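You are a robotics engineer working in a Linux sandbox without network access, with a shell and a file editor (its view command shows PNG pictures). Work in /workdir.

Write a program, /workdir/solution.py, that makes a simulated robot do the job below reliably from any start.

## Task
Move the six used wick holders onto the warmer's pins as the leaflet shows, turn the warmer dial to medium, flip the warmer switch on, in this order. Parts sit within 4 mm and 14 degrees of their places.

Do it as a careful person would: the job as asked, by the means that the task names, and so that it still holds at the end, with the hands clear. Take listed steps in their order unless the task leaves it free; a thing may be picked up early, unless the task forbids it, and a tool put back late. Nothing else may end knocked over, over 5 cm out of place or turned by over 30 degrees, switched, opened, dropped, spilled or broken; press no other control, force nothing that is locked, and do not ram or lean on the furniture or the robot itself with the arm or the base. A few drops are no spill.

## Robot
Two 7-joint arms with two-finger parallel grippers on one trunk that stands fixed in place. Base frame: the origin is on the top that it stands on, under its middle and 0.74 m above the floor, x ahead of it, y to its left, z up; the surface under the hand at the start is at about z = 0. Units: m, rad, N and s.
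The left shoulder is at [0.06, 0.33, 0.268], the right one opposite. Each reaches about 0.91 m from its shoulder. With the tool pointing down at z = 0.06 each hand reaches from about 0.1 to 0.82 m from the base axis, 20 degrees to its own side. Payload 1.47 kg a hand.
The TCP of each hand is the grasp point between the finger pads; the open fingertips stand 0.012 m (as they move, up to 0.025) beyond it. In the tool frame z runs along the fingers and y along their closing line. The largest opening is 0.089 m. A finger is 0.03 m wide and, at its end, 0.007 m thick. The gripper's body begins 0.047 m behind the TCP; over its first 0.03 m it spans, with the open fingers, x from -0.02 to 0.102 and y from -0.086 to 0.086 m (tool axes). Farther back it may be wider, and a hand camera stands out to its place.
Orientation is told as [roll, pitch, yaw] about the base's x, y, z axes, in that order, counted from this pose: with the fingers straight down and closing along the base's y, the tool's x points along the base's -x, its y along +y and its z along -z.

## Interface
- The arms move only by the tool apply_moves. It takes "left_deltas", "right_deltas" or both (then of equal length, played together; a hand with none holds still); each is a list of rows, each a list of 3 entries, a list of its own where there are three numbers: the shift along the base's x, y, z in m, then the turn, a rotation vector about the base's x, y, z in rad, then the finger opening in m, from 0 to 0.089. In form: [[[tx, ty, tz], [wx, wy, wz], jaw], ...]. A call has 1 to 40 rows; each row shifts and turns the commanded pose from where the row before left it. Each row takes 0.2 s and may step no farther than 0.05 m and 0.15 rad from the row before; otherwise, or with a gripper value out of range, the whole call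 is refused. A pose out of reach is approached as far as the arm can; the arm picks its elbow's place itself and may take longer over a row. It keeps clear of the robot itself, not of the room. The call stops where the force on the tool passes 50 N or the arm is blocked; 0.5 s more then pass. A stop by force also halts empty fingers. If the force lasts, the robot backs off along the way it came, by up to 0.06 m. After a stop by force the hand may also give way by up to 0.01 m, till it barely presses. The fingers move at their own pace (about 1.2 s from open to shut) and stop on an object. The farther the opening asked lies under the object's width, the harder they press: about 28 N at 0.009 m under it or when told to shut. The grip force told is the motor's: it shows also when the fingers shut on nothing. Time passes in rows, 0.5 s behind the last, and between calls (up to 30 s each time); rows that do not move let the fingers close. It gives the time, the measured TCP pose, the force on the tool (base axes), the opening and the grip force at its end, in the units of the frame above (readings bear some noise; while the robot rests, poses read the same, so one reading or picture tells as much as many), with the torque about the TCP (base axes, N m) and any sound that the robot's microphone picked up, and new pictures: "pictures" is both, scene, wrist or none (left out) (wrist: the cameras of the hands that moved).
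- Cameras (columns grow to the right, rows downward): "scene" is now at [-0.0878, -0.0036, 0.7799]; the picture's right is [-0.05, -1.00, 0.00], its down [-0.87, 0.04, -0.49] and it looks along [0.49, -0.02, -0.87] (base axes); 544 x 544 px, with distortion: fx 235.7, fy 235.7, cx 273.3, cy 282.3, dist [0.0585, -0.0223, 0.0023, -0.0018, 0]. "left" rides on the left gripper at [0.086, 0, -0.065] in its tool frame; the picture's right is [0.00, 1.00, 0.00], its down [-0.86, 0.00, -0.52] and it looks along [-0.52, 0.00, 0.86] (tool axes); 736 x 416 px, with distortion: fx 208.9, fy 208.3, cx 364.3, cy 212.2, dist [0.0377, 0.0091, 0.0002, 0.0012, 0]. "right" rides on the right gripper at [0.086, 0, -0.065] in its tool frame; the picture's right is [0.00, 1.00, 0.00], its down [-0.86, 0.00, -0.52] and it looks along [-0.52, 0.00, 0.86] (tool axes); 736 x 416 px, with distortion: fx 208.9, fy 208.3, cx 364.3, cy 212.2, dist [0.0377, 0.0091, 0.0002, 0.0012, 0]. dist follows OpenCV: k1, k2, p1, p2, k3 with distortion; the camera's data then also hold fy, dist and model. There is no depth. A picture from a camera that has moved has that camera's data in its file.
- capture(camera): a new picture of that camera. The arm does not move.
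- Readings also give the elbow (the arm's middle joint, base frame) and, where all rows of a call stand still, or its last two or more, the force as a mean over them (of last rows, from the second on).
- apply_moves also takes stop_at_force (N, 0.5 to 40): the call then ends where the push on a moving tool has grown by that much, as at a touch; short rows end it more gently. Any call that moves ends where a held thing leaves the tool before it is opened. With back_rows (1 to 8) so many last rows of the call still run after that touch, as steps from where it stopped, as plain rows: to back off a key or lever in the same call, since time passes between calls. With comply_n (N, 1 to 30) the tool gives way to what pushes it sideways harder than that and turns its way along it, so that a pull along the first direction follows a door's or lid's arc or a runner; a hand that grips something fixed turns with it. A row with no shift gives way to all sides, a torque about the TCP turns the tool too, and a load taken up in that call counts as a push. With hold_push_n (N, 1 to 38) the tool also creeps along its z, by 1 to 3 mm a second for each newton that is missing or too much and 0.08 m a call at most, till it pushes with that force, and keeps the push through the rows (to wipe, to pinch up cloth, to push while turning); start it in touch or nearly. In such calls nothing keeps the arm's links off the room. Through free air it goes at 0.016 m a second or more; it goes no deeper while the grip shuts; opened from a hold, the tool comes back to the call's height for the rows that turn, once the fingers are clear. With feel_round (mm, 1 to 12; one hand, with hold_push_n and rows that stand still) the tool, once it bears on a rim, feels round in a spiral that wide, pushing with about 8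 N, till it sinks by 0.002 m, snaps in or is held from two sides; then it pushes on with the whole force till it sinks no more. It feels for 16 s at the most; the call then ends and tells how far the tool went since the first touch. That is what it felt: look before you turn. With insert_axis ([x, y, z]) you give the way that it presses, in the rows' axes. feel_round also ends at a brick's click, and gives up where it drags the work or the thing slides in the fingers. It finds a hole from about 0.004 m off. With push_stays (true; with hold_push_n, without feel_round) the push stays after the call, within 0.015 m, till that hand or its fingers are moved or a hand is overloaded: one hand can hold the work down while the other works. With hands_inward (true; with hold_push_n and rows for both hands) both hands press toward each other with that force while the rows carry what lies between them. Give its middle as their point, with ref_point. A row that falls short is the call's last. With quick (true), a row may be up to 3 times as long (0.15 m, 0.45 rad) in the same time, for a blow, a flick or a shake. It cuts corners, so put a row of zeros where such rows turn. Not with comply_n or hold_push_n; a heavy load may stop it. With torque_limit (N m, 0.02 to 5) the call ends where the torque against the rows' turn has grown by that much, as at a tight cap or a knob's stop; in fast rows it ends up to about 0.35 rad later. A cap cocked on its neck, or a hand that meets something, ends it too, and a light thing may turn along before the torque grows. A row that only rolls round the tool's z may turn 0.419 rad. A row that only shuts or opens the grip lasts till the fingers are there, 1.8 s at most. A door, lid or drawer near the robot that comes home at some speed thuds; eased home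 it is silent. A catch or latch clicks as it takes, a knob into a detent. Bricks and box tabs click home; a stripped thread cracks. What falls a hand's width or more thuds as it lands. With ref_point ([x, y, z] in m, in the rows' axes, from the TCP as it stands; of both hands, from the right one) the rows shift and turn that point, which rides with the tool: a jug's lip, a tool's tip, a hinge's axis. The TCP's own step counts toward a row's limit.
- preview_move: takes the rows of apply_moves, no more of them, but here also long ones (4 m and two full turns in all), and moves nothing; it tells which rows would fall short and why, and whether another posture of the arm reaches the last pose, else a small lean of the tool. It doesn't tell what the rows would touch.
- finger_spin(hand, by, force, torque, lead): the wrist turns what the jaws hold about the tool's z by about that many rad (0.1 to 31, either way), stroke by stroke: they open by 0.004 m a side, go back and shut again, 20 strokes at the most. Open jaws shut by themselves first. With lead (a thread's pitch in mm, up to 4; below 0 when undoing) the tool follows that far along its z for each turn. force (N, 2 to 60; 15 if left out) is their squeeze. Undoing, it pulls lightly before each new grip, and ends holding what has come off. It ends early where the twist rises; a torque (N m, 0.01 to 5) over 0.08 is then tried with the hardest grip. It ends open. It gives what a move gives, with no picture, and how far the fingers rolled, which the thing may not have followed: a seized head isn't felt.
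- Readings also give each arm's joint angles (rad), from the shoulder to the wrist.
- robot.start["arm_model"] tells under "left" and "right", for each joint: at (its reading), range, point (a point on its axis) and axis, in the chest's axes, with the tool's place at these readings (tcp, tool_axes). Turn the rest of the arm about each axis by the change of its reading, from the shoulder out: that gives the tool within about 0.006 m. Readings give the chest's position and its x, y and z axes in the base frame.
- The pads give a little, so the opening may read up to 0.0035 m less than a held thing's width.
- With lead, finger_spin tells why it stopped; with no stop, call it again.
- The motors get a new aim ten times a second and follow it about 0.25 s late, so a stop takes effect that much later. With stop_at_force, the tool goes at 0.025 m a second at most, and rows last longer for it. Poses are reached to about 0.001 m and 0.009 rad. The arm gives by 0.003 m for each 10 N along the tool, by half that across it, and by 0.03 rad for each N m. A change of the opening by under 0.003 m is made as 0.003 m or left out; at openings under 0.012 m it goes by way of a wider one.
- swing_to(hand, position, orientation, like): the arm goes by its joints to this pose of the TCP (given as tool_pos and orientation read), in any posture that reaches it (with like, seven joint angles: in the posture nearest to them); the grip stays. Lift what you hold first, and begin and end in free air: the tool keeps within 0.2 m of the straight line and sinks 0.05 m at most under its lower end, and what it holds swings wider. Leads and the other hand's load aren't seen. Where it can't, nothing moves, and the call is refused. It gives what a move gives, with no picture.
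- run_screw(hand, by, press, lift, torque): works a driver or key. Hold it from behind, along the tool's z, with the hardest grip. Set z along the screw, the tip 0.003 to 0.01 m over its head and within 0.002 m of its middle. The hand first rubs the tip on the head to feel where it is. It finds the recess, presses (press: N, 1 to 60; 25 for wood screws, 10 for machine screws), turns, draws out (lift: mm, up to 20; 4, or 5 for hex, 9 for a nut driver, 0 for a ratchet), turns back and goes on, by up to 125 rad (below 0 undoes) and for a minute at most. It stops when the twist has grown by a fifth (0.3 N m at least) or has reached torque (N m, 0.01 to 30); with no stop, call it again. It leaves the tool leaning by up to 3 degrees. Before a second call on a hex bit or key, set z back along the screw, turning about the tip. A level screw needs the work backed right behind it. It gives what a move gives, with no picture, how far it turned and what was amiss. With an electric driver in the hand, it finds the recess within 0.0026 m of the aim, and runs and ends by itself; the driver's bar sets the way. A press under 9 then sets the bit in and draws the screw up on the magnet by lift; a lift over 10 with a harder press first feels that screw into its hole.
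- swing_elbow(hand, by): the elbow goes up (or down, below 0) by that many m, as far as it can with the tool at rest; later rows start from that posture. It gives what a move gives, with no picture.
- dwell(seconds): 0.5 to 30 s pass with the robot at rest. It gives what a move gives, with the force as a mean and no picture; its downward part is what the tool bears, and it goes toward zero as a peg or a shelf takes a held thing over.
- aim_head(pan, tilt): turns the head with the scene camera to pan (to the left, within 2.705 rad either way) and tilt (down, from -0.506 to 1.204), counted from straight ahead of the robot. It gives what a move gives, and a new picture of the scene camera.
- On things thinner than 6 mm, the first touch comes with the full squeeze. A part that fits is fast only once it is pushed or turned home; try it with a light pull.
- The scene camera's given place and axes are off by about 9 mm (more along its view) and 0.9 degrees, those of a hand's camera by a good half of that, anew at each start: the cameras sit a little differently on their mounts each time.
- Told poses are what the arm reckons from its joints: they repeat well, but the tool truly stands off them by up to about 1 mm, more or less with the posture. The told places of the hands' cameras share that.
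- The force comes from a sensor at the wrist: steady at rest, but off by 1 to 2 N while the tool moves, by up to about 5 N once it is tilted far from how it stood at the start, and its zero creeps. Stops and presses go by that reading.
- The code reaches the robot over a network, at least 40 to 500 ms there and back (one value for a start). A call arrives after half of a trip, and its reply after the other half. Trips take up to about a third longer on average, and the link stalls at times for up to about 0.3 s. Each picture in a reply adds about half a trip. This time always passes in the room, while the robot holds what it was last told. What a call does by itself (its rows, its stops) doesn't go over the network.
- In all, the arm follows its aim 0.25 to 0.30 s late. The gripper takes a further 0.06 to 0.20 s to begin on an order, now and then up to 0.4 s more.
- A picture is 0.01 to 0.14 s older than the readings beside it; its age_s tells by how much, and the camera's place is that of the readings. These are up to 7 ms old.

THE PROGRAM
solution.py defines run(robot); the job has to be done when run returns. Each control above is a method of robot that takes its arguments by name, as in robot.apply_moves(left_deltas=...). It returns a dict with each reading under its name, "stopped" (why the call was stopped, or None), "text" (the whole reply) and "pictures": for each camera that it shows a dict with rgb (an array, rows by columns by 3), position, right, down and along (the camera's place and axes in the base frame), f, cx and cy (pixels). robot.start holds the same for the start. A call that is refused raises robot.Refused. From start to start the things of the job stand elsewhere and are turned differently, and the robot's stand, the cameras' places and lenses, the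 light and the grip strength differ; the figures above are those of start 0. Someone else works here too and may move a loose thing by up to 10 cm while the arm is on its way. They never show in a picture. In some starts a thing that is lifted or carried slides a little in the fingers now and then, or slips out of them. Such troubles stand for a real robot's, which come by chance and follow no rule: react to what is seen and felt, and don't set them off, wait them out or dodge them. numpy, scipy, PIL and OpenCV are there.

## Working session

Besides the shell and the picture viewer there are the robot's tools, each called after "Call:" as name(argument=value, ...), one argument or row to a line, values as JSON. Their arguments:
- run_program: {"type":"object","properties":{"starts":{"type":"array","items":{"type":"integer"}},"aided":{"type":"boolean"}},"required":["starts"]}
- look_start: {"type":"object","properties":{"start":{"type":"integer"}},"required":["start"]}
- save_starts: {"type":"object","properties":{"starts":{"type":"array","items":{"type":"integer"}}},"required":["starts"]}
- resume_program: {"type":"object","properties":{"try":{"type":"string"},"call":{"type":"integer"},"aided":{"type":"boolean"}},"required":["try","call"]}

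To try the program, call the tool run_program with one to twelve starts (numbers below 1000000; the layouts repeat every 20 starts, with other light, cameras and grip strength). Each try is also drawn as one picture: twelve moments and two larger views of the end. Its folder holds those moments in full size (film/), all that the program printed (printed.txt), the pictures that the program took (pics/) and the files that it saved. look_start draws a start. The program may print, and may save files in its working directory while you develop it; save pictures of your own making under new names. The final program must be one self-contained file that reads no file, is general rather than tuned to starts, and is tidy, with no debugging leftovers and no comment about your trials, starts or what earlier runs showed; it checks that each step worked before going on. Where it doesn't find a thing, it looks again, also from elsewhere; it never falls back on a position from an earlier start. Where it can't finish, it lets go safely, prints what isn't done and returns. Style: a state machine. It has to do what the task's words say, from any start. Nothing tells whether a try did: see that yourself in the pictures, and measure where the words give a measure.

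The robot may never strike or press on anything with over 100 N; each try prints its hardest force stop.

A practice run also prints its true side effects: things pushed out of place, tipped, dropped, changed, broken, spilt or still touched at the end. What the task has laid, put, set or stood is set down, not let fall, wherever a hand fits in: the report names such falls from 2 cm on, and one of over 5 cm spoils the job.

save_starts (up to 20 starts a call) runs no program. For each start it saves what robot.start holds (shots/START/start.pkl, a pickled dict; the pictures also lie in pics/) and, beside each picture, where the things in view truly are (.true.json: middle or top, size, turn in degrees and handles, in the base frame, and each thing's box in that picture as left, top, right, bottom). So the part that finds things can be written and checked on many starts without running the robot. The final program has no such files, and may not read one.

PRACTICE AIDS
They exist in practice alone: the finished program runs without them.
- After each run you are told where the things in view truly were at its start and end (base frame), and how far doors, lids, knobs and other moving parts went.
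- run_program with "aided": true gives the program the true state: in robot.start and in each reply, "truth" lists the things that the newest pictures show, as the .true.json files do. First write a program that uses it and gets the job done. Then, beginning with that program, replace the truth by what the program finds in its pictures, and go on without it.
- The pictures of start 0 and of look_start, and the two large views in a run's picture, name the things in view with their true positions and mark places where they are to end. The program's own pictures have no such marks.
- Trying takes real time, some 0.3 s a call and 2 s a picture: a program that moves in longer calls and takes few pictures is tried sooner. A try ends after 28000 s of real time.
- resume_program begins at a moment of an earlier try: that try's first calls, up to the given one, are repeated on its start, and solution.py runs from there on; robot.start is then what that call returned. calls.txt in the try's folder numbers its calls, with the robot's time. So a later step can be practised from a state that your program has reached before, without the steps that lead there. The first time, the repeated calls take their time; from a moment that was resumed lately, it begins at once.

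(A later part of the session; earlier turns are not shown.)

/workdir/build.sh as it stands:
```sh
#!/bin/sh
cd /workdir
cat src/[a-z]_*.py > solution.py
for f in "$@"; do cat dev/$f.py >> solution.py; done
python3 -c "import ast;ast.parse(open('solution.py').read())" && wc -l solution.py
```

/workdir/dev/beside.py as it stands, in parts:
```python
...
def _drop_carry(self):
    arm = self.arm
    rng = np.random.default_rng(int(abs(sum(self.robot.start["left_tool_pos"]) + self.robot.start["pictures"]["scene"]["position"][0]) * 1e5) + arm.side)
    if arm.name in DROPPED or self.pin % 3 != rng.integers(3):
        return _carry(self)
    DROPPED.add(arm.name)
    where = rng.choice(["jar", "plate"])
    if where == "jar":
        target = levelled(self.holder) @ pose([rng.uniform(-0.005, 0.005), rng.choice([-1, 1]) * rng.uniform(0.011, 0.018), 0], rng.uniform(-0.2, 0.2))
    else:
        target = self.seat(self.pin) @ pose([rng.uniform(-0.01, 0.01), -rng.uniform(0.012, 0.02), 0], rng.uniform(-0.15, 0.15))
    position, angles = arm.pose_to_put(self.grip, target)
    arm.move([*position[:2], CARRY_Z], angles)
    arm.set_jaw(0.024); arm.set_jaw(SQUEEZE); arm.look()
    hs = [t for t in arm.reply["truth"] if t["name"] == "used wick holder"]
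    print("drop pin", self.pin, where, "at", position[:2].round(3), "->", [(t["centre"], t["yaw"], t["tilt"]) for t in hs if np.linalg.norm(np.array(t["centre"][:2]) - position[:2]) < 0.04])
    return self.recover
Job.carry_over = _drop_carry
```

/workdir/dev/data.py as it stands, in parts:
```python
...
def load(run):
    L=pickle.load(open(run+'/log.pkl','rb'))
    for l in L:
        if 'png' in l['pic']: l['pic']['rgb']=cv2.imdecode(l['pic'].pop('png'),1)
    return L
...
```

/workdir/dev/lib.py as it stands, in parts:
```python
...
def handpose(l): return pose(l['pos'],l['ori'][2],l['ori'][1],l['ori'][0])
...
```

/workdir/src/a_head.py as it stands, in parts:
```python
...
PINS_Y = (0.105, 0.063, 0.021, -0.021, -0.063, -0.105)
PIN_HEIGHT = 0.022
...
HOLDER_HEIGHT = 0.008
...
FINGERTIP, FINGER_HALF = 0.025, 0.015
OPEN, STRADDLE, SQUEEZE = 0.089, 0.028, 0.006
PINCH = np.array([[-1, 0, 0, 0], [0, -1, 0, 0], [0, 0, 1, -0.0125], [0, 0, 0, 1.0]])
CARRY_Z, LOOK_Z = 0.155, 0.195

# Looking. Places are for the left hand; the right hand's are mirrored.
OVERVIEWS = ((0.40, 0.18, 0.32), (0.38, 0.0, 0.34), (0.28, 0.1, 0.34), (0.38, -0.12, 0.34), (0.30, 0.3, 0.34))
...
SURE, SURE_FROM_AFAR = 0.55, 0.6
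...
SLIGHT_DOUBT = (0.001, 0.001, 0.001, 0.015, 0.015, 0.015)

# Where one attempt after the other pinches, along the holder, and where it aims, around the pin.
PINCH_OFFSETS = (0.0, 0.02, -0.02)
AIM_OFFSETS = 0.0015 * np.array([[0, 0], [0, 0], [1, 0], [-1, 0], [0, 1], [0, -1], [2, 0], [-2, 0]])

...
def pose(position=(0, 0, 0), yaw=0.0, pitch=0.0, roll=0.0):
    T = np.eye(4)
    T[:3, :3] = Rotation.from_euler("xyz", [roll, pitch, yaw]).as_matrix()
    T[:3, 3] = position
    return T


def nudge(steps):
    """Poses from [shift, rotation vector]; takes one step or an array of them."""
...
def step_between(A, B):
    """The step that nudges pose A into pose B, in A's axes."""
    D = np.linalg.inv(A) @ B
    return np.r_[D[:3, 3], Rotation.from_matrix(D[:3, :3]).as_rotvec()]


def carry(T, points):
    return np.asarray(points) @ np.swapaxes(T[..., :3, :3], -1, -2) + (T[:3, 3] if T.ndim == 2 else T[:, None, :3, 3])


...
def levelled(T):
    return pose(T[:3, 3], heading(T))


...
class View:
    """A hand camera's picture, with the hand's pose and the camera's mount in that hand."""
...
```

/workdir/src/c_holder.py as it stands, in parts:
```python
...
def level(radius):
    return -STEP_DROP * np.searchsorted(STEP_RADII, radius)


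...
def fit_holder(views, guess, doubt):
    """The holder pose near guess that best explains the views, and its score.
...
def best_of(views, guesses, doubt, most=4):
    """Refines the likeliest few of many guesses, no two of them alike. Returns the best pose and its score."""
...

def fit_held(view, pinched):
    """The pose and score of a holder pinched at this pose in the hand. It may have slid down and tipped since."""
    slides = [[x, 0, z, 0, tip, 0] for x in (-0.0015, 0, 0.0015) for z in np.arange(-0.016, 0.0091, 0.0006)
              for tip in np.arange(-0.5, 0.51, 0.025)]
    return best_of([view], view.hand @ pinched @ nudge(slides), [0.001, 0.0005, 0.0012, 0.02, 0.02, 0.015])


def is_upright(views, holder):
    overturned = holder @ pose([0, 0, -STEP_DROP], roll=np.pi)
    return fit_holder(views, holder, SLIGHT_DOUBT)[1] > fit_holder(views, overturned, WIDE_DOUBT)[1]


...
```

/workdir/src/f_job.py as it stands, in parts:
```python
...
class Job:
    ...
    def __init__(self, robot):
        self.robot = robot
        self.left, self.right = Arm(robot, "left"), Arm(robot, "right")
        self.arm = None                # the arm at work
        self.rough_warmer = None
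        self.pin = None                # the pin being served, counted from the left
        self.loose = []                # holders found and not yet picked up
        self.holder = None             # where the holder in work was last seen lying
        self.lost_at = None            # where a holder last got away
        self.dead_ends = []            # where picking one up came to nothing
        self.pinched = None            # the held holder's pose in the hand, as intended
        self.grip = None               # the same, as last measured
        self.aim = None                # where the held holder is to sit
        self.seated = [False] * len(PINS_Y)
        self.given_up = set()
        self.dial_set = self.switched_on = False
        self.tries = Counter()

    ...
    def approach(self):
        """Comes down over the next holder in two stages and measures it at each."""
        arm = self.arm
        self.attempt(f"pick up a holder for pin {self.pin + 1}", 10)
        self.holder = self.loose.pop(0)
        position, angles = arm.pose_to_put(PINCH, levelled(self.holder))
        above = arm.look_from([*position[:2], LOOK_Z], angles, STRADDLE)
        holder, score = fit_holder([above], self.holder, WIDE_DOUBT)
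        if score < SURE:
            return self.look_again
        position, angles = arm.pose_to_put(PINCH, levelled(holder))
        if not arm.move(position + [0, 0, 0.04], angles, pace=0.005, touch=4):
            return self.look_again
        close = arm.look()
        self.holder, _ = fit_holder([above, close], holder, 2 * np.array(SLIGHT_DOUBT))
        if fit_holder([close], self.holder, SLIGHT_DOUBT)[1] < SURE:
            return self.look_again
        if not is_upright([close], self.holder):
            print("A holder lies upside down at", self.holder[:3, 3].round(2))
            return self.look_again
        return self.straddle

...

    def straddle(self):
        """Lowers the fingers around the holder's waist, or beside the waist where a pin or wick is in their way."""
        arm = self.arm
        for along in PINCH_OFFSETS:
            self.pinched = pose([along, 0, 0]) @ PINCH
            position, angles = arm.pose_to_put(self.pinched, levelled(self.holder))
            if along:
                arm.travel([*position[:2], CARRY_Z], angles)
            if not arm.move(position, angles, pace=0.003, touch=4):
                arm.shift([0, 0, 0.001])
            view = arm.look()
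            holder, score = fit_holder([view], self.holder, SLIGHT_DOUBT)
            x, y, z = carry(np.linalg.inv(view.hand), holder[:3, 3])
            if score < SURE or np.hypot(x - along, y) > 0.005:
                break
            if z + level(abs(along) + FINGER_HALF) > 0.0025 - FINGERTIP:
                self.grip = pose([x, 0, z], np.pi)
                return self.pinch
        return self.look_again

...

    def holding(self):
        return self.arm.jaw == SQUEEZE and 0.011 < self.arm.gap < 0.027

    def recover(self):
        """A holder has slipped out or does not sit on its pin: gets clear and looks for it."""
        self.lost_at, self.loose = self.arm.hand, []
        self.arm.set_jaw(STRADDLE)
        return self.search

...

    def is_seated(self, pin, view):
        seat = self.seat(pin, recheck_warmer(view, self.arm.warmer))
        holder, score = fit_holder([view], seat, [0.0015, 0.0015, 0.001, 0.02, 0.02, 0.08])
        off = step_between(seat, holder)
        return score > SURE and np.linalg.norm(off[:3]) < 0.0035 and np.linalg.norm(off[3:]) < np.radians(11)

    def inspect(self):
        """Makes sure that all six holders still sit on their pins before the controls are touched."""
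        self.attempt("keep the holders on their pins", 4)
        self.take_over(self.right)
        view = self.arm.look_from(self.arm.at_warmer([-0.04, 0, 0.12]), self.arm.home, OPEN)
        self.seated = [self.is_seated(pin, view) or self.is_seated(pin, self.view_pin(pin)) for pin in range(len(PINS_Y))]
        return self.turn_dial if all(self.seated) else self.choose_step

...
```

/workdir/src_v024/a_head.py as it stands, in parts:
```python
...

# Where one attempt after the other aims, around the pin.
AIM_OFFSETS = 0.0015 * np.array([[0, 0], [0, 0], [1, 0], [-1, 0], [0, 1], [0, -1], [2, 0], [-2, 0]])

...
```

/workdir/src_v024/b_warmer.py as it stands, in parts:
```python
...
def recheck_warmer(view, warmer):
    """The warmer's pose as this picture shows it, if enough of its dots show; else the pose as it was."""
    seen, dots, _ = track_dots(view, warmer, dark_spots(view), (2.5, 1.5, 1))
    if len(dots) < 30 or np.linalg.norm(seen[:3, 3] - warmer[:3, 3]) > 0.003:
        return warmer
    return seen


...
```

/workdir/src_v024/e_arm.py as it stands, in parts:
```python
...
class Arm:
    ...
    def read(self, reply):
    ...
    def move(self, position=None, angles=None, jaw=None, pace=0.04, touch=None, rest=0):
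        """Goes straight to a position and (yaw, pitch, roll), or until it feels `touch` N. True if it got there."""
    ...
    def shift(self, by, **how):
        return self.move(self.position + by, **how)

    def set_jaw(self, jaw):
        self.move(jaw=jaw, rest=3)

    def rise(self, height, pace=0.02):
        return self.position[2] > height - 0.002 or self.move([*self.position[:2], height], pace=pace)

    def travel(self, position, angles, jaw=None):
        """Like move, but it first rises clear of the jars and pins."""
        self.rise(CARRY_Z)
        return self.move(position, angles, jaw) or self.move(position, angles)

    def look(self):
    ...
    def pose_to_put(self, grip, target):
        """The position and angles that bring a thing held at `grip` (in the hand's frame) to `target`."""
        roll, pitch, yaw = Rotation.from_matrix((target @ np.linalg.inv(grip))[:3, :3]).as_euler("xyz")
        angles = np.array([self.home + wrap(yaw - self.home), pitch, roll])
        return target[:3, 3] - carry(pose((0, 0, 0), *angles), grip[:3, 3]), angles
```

View /workdir/pics/tip310.png

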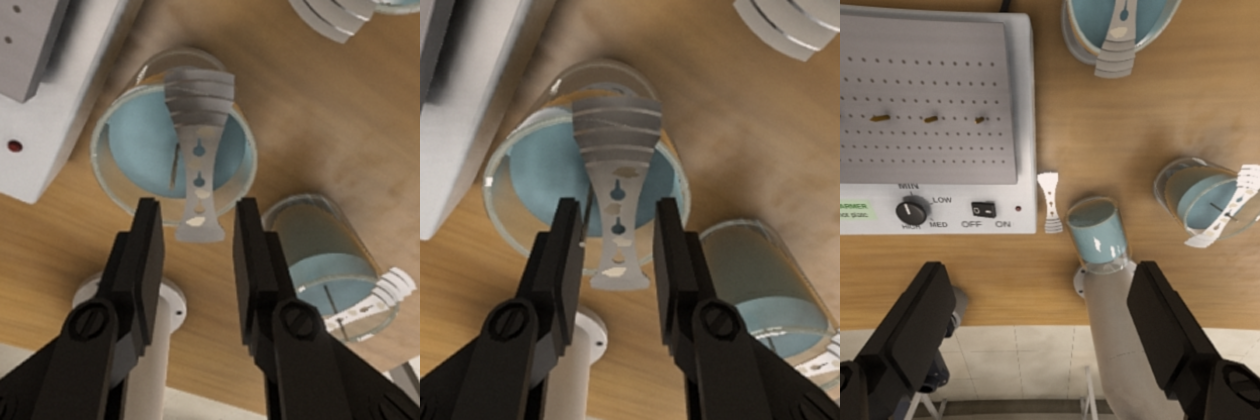

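```bash
cd /workdir && python3 - <<'EOF'
def sub(f, a, b):
    s = open(f).read(); assert s.count(a) == 1, (f, a, s.count(a)); open(f, 'w').write(s.replace(a, b))
s = open('src/c_holder.py').read()
i = s.index('def fit_held('); j = s.index('def is_upright')
new = '''def fit_displaced(view, holder, shifts, lifts):
    """The pose and score of a holder that may have shifted along its length, risen or sunk, and tipped."""
    steps = [[x, 0, z, 0, tip, 0] for x in shifts for z in lifts for tip in np.arange(-0.5, 0.51, 0.025)]
    return best_of([view], holder @ nudge(steps), [0.001, 0.0005, 0.0012, 0.02, 0.02, 0.015])


def fit_held(view, grip):
    """The pose and score of a holder that was pinched at `grip` and may have slid in the fingers since."""
    return fit_displaced(view, view.hand @ grip, (-0.0015, 0, 0.0015), np.arange(-0.016, 0.0091, 0.0006))


def sits_at(view, seat):
    """Whether the picture shows a holder lying at this seat, rather than none or one caught high on the pin."""
    holder, score = fit_holder([view], seat, [0.0015, 0.0015, 0.001, 0.02, 0.02, 0.08])
    off = step_between(seat, holder)
    if score < SURE or np.linalg.norm(off[:3]) > 0.0035 or np.linalg.norm(off[3:]) > np.radians(11):
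        return False
    caught, caught_score = fit_displaced(view, holder, (-0.005, 0, 0.005), np.arange(0.006, PIN_HEIGHT, 0.0008))
    return score > caught_score - 0.05 or caught[2, 3] - seat[2, 3] < 0.005


'''
open('src/c_holder.py', 'w').write(s[:i] + new + s[j:])
s = open('src/f_job.py').read()
i = s.index('    def is_seated('); j = s.index('    def inspect(')
new = '''    def is_seated(self, pin, view):
        return sits_at(view, self.seat(pin, recheck_warmer(view, self.arm.warmer)))

'''
open('src/f_job.py', 'w').write(s[:i] + new + s[j:])
EOF
cat > dev/t_seat.py <<'EOF'
from lib import *
import sys
rows=[]
for d in sorted(sum((glob.glob('/workdir/runs/%s*'%a) for a in sys.argv[1:]),[])):
    L=pickle.load(open(d+'/log.pkl','rb')); out=[]
    for i,l in enumerate(L):
        if l['tag'] not in ('release','inspect'): continue
        p=dict(l['pic']); p['rgb']=cv2.imdecode(p['png'],1); v=View(p,handpose(l),l['mount'])
        W=recheck_warmer(v,l['warmer'])
        seats=[W@pose([0,y,HOLDER_HEIGHT]) for y in PINS_Y]
        if l['tag']=='release': seats=[min(seats,key=lambda s:abs(s[1,3]-l['pos'][1]))]
        for seat in seats:
            h,s=fit_holder([v],seat,[0.0015,0.0015,0.001,0.02,0.02,0.08])
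            c,cs=fit_displaced(v,h,(-0.005,0,0.005),np.arange(0.006,PIN_HEIGHT,0.0008))
            out.append((i,l['tag'][0],round(s,2),round(cs,2),round((c[2,3]-seat[2,3])*1000,1)))
    worst=sorted(out,key=lambda r:r[2]-r[3])[:3]
    print(d[-12:],len(out),'min score',min(r[2] for r in out),worst,flush=True)
EOF
cd dev && time python3 t_seat.py 025_start311 022 023_start30[78] 021_start41[2-7]
```

```text
021_start412 12 min score 0.93 [(49, 'i', 1.07, 1.05, np.float64(1.4)), (49, 'i', 1.06, 1.04, np.float64(2.4)), (49, 'i', 1.06, 1.04, np.float64(2.4))]
021_start413 12 min score 0.9 [(49, 'i', 1.05, 1.03, np.float64(1.7)), (49, 'i', 1.02, 1.0, np.float64(2.6)), (49, 'i', 1.03, 1.01, np.float64(2.4))]
021_start414 12 min score 0.98 [(22, 'r', 0.99, 0.96, np.float64(5.1)), (49, 'i', 1.1, 1.07, np.float64(1.6)), (49, 'i', 1.1, 1.07, np.float64(1.9))]
021_start415 12 min score 0.9 [(49, 'i', 1.05, 1.03, np.float64(1.8)), (49, 'i', 1.02, 1.0, np.float64(2.4)), (49, 'i', 1.02, 1.0, np.float64(1.4))]
021_start416 12 min score 0.95 [(49, 'i', 1.08, 1.06, np.float64(1.9)), (49, 'i', 1.05, 1.03, np.float64(1.9)), (36, 'r', 0.97, 0.94, np.float64(5.3))]
021_start417 12 min score 0.92 [(42, 'r', 0.95, 0.93, np.float64(5.4)), (49, 'i', 1.01, 0.99, np.float64(2.5)), (49, 'i', 1.02, 1.0, np.float64(2.4))]
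022_start109 12 min score 0.97 [(49, 'i', 1.1, 1.09, np.float64(1.6)), (49, 'i', 1.07, 1.06, np.float64(2.1)), (49, 'i', 1.08, 1.06, np.float64(2.0))]
/022_start19 12 min score 0.93 [(49, 'i', 1.01, 1.0, np.float64(2.1)), (36, 'r', 0.95, 0.93, np.float64(6.5)), (49, 'i', 0.98, 0.96, np.float64(3.5))]
022_start421 12 min score 0.97 [(49, 'i', 1.1, 1.08, np.float64(1.2)), (42, 'r', 1.02, 0.99, np.float64(2.0)), (49, 'i', 1.1, 1.06, np.float64(1.4))]
023_start307 12 min score 0.97 [(65, 'i', 1.11, 1.09, np.float64(1.5)), (65, 'i', 1.12, 1.09, np.float64(1.6)), (28, 'r', 0.99, 0.95, np.float64(4.2))]
023_start308 12 min score 0.88 [(65, 'i', 1.06, 1.05, np.float64(2.0)), (65, 'i', 1.02, 0.99, np.float64(2.4)), (65, 'i', 1.04, 1.01, np.float64(2.1))]
025_start311 18 min score 0.39 [(70, 'i', 0.39, 0.82, np.float64(14.4)), (23, 'r', 0.68, 1.0, np.float64(13.7)), (71, 'i', 0.74, 0.94, np.float64(15.8))]
real	1m22.530s
user	1m20.515s
sys	0m3.581s
```

```bash
cd /workdir && python3 - <<'EOF'
def sub(f, a, b, n=1):
    s = open(f).read(); assert s.count(a) == n, (f, a, s.count(a)); open(f, 'w').write(s.replace(a, b))
sub('src/c_holder.py', '''    caught, caught_score = fit_displaced(view, holder, (-0.005, 0, 0.005), np.arange(0.006, PIN_HEIGHT, 0.0008))
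    return score > caught_score - 0.05 or caught[2, 3] - seat[2, 3] < 0.005
''', '''    _, caught = fit_displaced(view, holder, (-0.005, 0, 0.005), np.arange(0.006, PIN_HEIGHT, 0.0008))
    return caught < score + 0.08
''')
sub('src/a_head.py', '''# Where one attempt after the other pinches, along the holder, and where it aims, around the pin.
PINCH_OFFSETS = (0.0, 0.02, -0.02)
''', '''# Where one attempt after the other aims, around the pin.
''')
sub('src/a_head.py', '''CARRY_Z, LOOK_Z''', '''CARRY_Z, LOOK_Z''')
sub('src/a_head.py', '''PINCH = np.array([[-1, 0, 0, 0], [0, -1, 0, 0], [0, 0, 1, -0.0125], [0, 0, 0, 1.0]])
''', '''PINCH = np.array([[-1, 0, 0, 0], [0, -1, 0, 0], [0, 0, 1, -0.0125], [0, 0, 0, 1.0]])
# Places along a holder to pinch it at, each with the opening that straddles it there: the waist, else an end.
PINCH_PLACES = ((0.0, STRADDLE), (-0.056, 0.036), (0.056, 0.036))
''')
s = open('src/f_job.py').read()
i = s.index('    def straddle(self):'); j = s.index('    def holding(self):')
new = '''    def spike_in_way(self, hand, jaw):
        """Whether a pin or a bared wick stands beside the holder, where the fingers would come down and shut."""
        spikes = [self.seat(pin)[:3, 3] for pin in range(len(PINS_Y))] + self.wicks
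        x, y, _ = np.abs(carry(np.linalg.inv(hand), spikes)).T
        return np.any((x < FINGER_HALF + 0.004) & (y > 0.004) & (y < jaw / 2 + 0.01))

    def straddle(self):
        """Lowers the fingers around the holder, at the first place where they get low enough to pinch it."""
        arm = self.arm
        for along, jaw in PINCH_PLACES:
            self.pinched = pose([along, 0, 0]) @ PINCH
            position, angles = arm.pose_to_put(self.pinched, levelled(self.holder))
            if self.spike_in_way(pose(position, *angles), jaw):
                continue
            if along:
                arm.travel([*position[:2], CARRY_Z], angles, jaw)
            if not arm.move(position, angles, pace=0.003, touch=4):
                arm.shift([0, 0, 0.001])
            view = arm.look()
            holder, score = fit_holder([view], self.holder, SLIGHT_DOUBT)
            x, y, z = carry(np.linalg.inv(view.hand), holder[:3, 3])
            if score < SURE or np.hypot(x - along, y) > 0.005:
                break
            if z + level(abs(along) - FINGER_HALF) > 0.0025 - FINGERTIP:
                self.grip = pose([x, 0, z], np.pi)
                return self.pinch
        return self.look_again

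    def pinch(self):
        """Shuts the fingers on the holder and lifts it straight off its wick."""
        self.wicks.append(self.holder[:3, 3])
        self.arm.set_jaw(SQUEEZE)
        if self.holding():
            self.arm.rise(CARRY_Z, pace=0.012)
        return self.carry_over if self.holding() else self.recover

'''
open('src/f_job.py', 'w').write(s[:i] + new + s[j:])
sub('src/f_job.py', '0.011 < self.arm.gap < 0.027', '0.011 < self.arm.gap < 0.033')
sub('src/f_job.py', 'arm.set_jaw(STRADDLE)', 'arm.let_go()', 3)
sub('src/f_job.py', '''        self.lost_at = None            # where a holder last got away
''', '''        self.wicks = []                # where holders were lifted from
        self.lost_at = None            # where a holder last got away
''')
sub('src/f_job.py', '''print("A holder lies upside down at", ''', '''print("A holder seems to lie upside down at", ''')
sub('src/e_arm.py', '''    def rise(self''', '''    def let_go(self):
        self.set_jaw(float(np.clip(self.gap + 0.007, STRADDLE, OPEN)))

    def rise(self''')
EOF
./build.sh logsuffix beside
```

```text
993 solution.py
```

Call:
run_program(
  starts=[310,311,312,313],
  aided=true,
)

```text
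start 310: the program ran to its end; ended at 431 s after 209 calls; force stops 0; side effects: none; picture: runs/026_start310/film.png
truly, at the start (base frame, m): used wick holder middle [0.228, 0.213, 0.088], turned -37.0 degrees; used wick holder middle [0.453, 0.184, 0.088], turned -1.0 degrees; used wick holder middle [0.408, 0.29, 0.088], turned -26.0 degrees; used wick holder middle [0.305, -0.254, 0.088], turned 22.0 degrees; used wick holder middle [0.438, -0.267, 0.088], turned 0.0 degrees; used wick holder middle [0.26, -0.408, 0.088], turned -13.0 degrees; warmer dial middle [0.247, -0.05, 0.066], turned to 0.0 degrees (shut 0.0, open 210.0); warmer switch middle [0.247, -0.135, 0.058], turned to -0.0 degrees (shut 0.0, open 24.0); cured candle middle [0.453, 0.184, 0.053], turned -98.0 degrees; cured candle middle [0.305, -0.254, 0.053], turned -82.0 degrees; cured candle middle [0.408, 0.29, 0.053], turned -92.0 degrees; cured candle middle [0.228, 0.213, 0.053], turned -115.0 degrees; cured candle middle [0.438, -0.267, 0.053], turned -85.0 degrees; cured candle middle [0.26, -0.408, 0.053], turned -125.0 degrees; leaflet middle [0.632, -0.063, 0.133], turned -90.0 degrees
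truly, at the end (base frame, m): used wick holder middle [0.355, 0.013, 0.082], turned 0.0 degrees; used wick holder middle [0.354, 0.055, 0.082], turned 0.0 degrees; used wick holder middle [0.355, -0.028, 0.082], turned 0.0 degrees; used wick holder middle [0.356, -0.07, 0.082], turned 0.0 degrees; used wick holder middle [0.355, -0.113, 0.082], turned -1.0 degrees; used wick holder middle [0.356, -0.155, 0.082], turned 0.0 degrees; warmer dial middle [0.247, -0.05, 0.066], turned to 139.6 degrees (shut 0.0, open 210.0); warmer switch middle [0.247, -0.135, 0.058], turned to 24.0 degrees (shut 0.0, open 24.0); cured candle middle [0.26, -0.408, 0.053], turned -125.0 degrees; cured candle middle [0.405, 0.288, 0.053], turned -92.0 degrees; cured candle middle [0.305, -0.254, 0.053], turned -82.0 degrees; cured candle middle [0.228, 0.213, 0.053], turned -115.0 degrees; cured candle middle [0.438, -0.267, 0.053], turned -85.0 degrees; cured candle middle [0.453, 0.184, 0.053], turned -98.0 degrees
truly, parts that move: warmer dial turns from 0 (shut) to 210 (open) degrees: 0 at the start, 0 to 139.6 on the way, 139.6 at the end; warmer switch turns from 0 (shut) to 24 (open) degrees: -0 at the start, -0 to 24 on the way, 24 at the end
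drop pin 2 jar at [0.417 0.302] -> [([0.43, 0.31, 0.087], -51.0, 4)]
drop pin 3 jar at [ 0.305 -0.268] -> [([0.31, -0.273, 0.088], 31.0, 5)]
Done: six holders on the pins, dial at medium, warmer on.
unusual: {'survey': 3, 'approach': 8, 'straddle': 8, 'pinch': 8, 'recover': 2, 'search': 2} touches 6

start 311: the program ran to its end; ended at 546 s after 217 calls; force stops 0; side effects: none; picture: runs/026_start311/film.png
truly, at the start (base frame, m): used wick holder middle [0.192, 0.218, 0.088], turned -33.0 degrees; used wick holder middle [0.394, 0.142, 0.088], turned 19.0 degrees; used wick holder middle [0.332, 0.253, 0.088], turned -13.0 degrees; used wick holder middle [0.231, -0.276, 0.088], turned -9.0 degrees; used wick holder middle [0.359, -0.291, 0.088], turned -5.0 degrees; used wick holder middle [0.269, -0.432, 0.088], turned 41.0 degrees; warmer dial middle [0.197, -0.05, 0.066], turned to 0.0 degrees (shut 0.0, open 210.0); warmer switch middle [0.197, -0.135, 0.058], turned to -0.0 degrees (shut 0.0, open 24.0); cured candle middle [0.394, 0.142, 0.053], turned -78.0 degrees; cured candle middle [0.359, -0.291, 0.053], turned -90.0 degrees; cured candle middle [0.231, -0.276, 0.053], turned -113.0 degrees; leaflet middle [0.575, 0.019, 0.133], turned -94.0 degrees; cured candle middle [0.332, 0.253, 0.053], turned -79.0 degrees; cured candle middle [0.192, 0.218, 0.053], turned -111.0 degrees; cured candle middle [0.269, -0.432, 0.053], turned -71.0 degrees
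truly, at the end (base frame, m): used wick holder middle [0.306, 0.014, 0.082], turned -1.0 degrees; used wick holder middle [0.305, 0.055, 0.082], turned 0.0 degrees; used wick holder middle [0.305, -0.029, 0.082], turned 0.0 degrees; used wick holder middle [0.306, -0.071, 0.082], turned 0.0 degrees; used wick holder middle [0.306, -0.113, 0.082], turned 0.0 degrees; used wick holder middle [0.305, -0.155, 0.082], turned 0.0 degrees; warmer dial middle [0.197, -0.05, 0.066], turned to 138.9 degrees (shut 0.0, open 210.0); warmer switch middle [0.197, -0.135, 0.058], turned to 24.0 degrees (shut 0.0, open 24.0); cured candle middle [0.269, -0.432, 0.053], turned -71.0 degrees; cured candle middle [0.332, 0.253, 0.053], turned -79.0 degrees; cured candle middle [0.359, -0.291, 0.053], turned -90.0 degrees; cured candle middle [0.231, -0.276, 0.053], turned -113.0 degrees; cured candle middle [0.192, 0.218, 0.053], turned -111.0 degrees; cured candle middle [0.394, 0.142, 0.053], turned -78.0 degrees
truly, parts that move: warmer dial turns from 0 (shut) to 210 (open) degrees: 0 at the start, 0 to 138.9 on the way, 138.9 at the end; warmer switch turns from 0 (shut) to 24 (open) degrees: -0 at the start, -0 to 24 on the way, 24 at the end
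drop pin 0 plate at [0.315 0.042] -> [([0.314, 0.041, 0.082], 0.0, 0)]
slid 0 [  0   0  -5   2 -15  -8]
drop pin 3 plate at [ 0.306 -0.091] -> [([0.305, -0.09, 0.082], -7.0, 0)]
slid 3 [-1  0 -5 -1  3 -1]
Done: six holders on the pins, dial at medium, warmer on.
unusual: {'survey': 4, 'approach': 8, 'straddle': 8, 'pinch': 8, 'recover': 2, 'search': 2} touches 6

start 312: the program ran to its end; ended at 489 s after 232 calls; force stops 0; side effects: none; picture: runs/026_start312/film.png
truly, at the start (base frame, m): used wick holder middle [0.246, 0.233, 0.088], turned 21.0 degrees; used wick holder middle [0.425, 0.232, 0.088], turned -14.0 degrees; used wick holder middle [0.365, 0.385, 0.088], turned -23.0 degrees; used wick holder middle [0.191, -0.24, 0.088], turned 47.0 degrees; used wick holder middle [0.345, -0.204, 0.088], turned -37.0 degrees; used wick holder middle [0.4, -0.369, 0.088], turned 43.0 degrees; warmer dial middle [0.247, 0.0, 0.066], turned to 0.0 degrees (shut 0.0, open 210.0); warmer switch middle [0.247, -0.085, 0.058], turned to -0.0 degrees (shut 0.0, open 24.0); cured candle middle [0.425, 0.232, 0.053], turned -111.0 degrees; cured candle middle [0.365, 0.385, 0.053], turned -89.0 degrees; cured candle middle [0.246, 0.233, 0.053], turned -57.0 degrees; cured candle middle [0.345, -0.204, 0.053], turned -122.0 degrees; cured candle middle [0.191, -0.24, 0.053], turned -57.0 degrees; leaflet middle [0.612, 0.025, 0.133], turned -95.0 degrees; cured candle middle [0.4, -0.369, 0.053], turned -69.0 degrees
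truly, at the end (base frame, m): used wick holder middle [0.356, 0.062, 0.082], turned 2.0 degrees; used wick holder middle [0.354, 0.104, 0.082], turned -1.0 degrees; used wick holder middle [0.355, 0.021, 0.082], turned 0.0 degrees; used wick holder middle [0.201, -0.257, 0.088], turned 44.0 degrees; used wick holder middle [0.355, -0.021, 0.082], turned 0.0 degrees; used wick holder middle [0.355, -0.063, 0.082], turned 0.0 degrees; warmer dial middle [0.247, 0.0, 0.066], turned to 0.0 degrees (shut 0.0, open 210.0); warmer switch middle [0.247, -0.085, 0.058], turned to -0.0 degrees (shut 0.0, open 24.0); cured candle middle [0.365, 0.385, 0.053], turned -89.0 degrees; cured candle middle [0.4, -0.369, 0.053], turned -69.0 degrees; cured candle middle [0.246, 0.233, 0.053], turned -57.0 degrees; cured candle middle [0.191, -0.24, 0.053], turned -57.0 degrees; cured candle middle [0.345, -0.204, 0.053], turned -122.0 degrees; cured candle middle [0.425, 0.232, 0.053], turned -111.0 degrees
truly, parts that move: warmer dial turns from 0 (shut) to 210 (open) degrees: 0 at the start, 0 to 0 on the way, 0 at the end; warmer switch turns from 0 (shut) to 24 (open) degrees: -0 at the start, -0 to -0 on the way, -0 at the end
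drop pin 0 jar at [0.424 0.244] -> [([0.425, 0.247, 0.088], -6.0, 6)]
drop pin 4 jar at [ 0.2   -0.254] -> [([0.201, -0.257, 0.088], 44.0, 6)]
!! straddle   move right [ 0.1615 -0.2967  0.155 ] [-2.37  0.    0.  ] {} -> [ 0.1741 -0.2846  0.155 ] [-2.36  0.    0.  ] gap 0.0355 F [ 0.3 -0.3  0.3] None t=311.0 []
!! straddle   move right [ 0.1615 -0.2967  0.155 ] [-2.37  0.    0.  ] {} -> [ 0.1741 -0.2847  0.1552] [-2.36 -0.    0.  ] gap 0.0355 F [ 0.2 -0.2  0.1] None t=311.8 []
!! survey   move right [ 0.1709 -0.2881  0.155 ] None {'pace': 0.02} -> [ 0.171  -0.2876  0.1479] [-2.36 -0.    0.  ] gap 0.0355 F [ 0.2 -0.2 -0.1] None t=319.4 []
!! straddle   move right [ 0.1617 -0.2965  0.155 ] [-2.37  0.    0.  ] {} -> [ 0.1721 -0.2853  0.1544] [-2.37  0.    0.  ] gap 0.0358 F [0.3 0.  0.1] None t=337.1 []
!! straddle   move right [ 0.1617 -0.2965  0.155 ] [-2.37  0.    0.  ] {} -> [ 0.1721 -0.2853  0.1545] [-2.37  0.    0.  ] gap 0.0358 F [0.2 0.  0.1] None t=337.9 []
!! survey   move right [ 0.1706 -0.287   0.155 ] None {'pace': 0.02} -> [ 0.1706 -0.287   0.1461] [-2.37  0.    0.  ] gap 0.0358 F [ 0.1 -0.2  0.2] None t=345.0 []
slid 4 [ 0  0 -4 -6  4  2]
Giving up: could not find a holder for pin 6
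Not done: holder on pin 6 from the left, dial at medium, switch on
unusual: {'survey': 6, 'approach': 9, 'straddle': 9, 'pinch': 7, 'recover': 2, 'search': 3, 'carry_over': 5, 'line_up': 5, 'thread': 5, 'release': 5, 'look_again': 2, 'give_up': 1} touches 5

start 313: the program ran to its end; ended at 426 s after 215 calls; force stops 0; side effects: none; picture: runs/026_start313/film.png
truly, at the start (base frame, m): used wick holder middle [0.229, 0.119, 0.088], turned -25.0 degrees; used wick holder middle [0.373, 0.113, 0.088], turned -19.0 degrees; used wick holder middle [0.211, 0.254, 0.088], turned -22.0 degrees; used wick holder middle [0.246, -0.291, 0.088], turned 29.0 degrees; used wick holder middle [0.373, -0.326, 0.088], turned -22.0 degrees; used wick holder middle [0.201, -0.451, 0.088], turned 11.0 degrees; warmer dial middle [0.197, -0.1, 0.066], turned to 0.0 degrees (shut 0.0, open 210.0); warmer switch middle [0.197, -0.185, 0.058], turned to -0.0 degrees (shut 0.0, open 24.0); cured candle middle [0.373, 0.113, 0.053], turned -116.0 degrees; cured candle middle [0.229, 0.119, 0.053], turned -103.0 degrees; cured candle middle [0.246, -0.291, 0.053], turned -75.0 degrees; cured candle middle [0.373, -0.326, 0.053], turned -107.0 degrees; cured candle middle [0.211, 0.254, 0.053], turned -88.0 degrees; leaflet middle [0.598, -0.136, 0.133], turned -90.0 degrees
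truly, at the end (base frame, m): used wick holder middle [0.305, -0.037, 0.082], turned 0.0 degrees; used wick holder middle [0.305, 0.005, 0.082], turned 0.0 degrees; used wick holder middle [0.305, -0.078, 0.082], turned 2.0 degrees; used wick holder middle [0.305, -0.121, 0.082], turned 0.0 degrees; used wick holder middle [0.305, -0.163, 0.082], turned 0.0 degrees; used wick holder middle [0.306, -0.204, 0.082], turned -1.0 degrees; warmer dial middle [0.197, -0.1, 0.066], turned to 140.3 degrees (shut 0.0, open 210.0); warmer switch middle [0.197, -0.185, 0.058], turned to 24.0 degrees (shut 0.0, open 24.0); cured candle middle [0.201, -0.451, 0.053], turned -101.0 degrees; cured candle middle [0.211, 0.254, 0.053], turned -88.0 degrees; cured candle middle [0.373, -0.326, 0.053], turned -107.0 degrees; cured candle middle [0.246, -0.291, 0.053], turned -75.0 degrees; cured candle middle [0.229, 0.119, 0.053], turned -103.0 degrees; cured candle middle [0.373, 0.113, 0.053], turned -116.0 degrees
truly, parts that move: warmer dial turns from 0 (shut) to 210 (open) degrees: 0 at the start, 0 to 140.3 on the way, 140.3 at the end; warmer switch turns from 0 (shut) to 24 (open) degrees: -0 at the start, -0 to 24 on the way, 24 at the end
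drop pin 0 jar at [0.375 0.126] -> [([0.376, 0.131, 0.088], -26.0, 5)]
slid 2 [  0   0  -8  12  -5 -10]
drop pin 5 jar at [ 0.207 -0.466] -> [([0.21, -0.474, 0.087], 22.0, 8)]
Done: six holders on the pins, dial at medium, warmer on.
unusual: {'survey': 3, 'approach': 8, 'straddle': 8, 'pinch': 8, 'recover': 2, 'search': 2} touches 6
```

```bash
cd /workdir && python3 - <<'EOF'
def sub(f, a, b, n=1):
    s = open(f).read(); assert s.count(a) == n, (f, a, s.count(a)); open(f, 'w').write(s.replace(a, b))
sub('src/f_job.py', '''            if along:
                arm.travel([*position[:2], CARRY_Z], angles, jaw)
''', '''            if along and not arm.travel([*position[:2], CARRY_Z], angles, jaw):
                continue
''')
s = open('dev/beside.py').read()
s = s.replace('''    position, angles = arm.pose_to_put(self.grip, target)
''', '''    position, angles = arm.pose_to_put(self.grip, target)
    if abs(self.robot.start["truth"][0]["centre"][0] - 0.246) > 0.0015:
        f = rng.uniform(0, 1); where = "f=%.2f" % f
        position, angles = arm.pose_to_put(self.grip, self.seat(self.pin))
        position, angles = arm.position + f * (position - arm.position), arm.angles + f * (angles - arm.angles)
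''')
open('dev/mixed.py', 'w').write(s.replace('self.robot.start["truth"][0]["centre"][0] - 0.246', 'min(abs(t["centre"][0] - 0.246) + abs(t["centre"][1] - 0.233) for t in self.robot.start["truth"])'))
EOF
./build.sh logsuffix mixed
```

```text
997 solution.py
```

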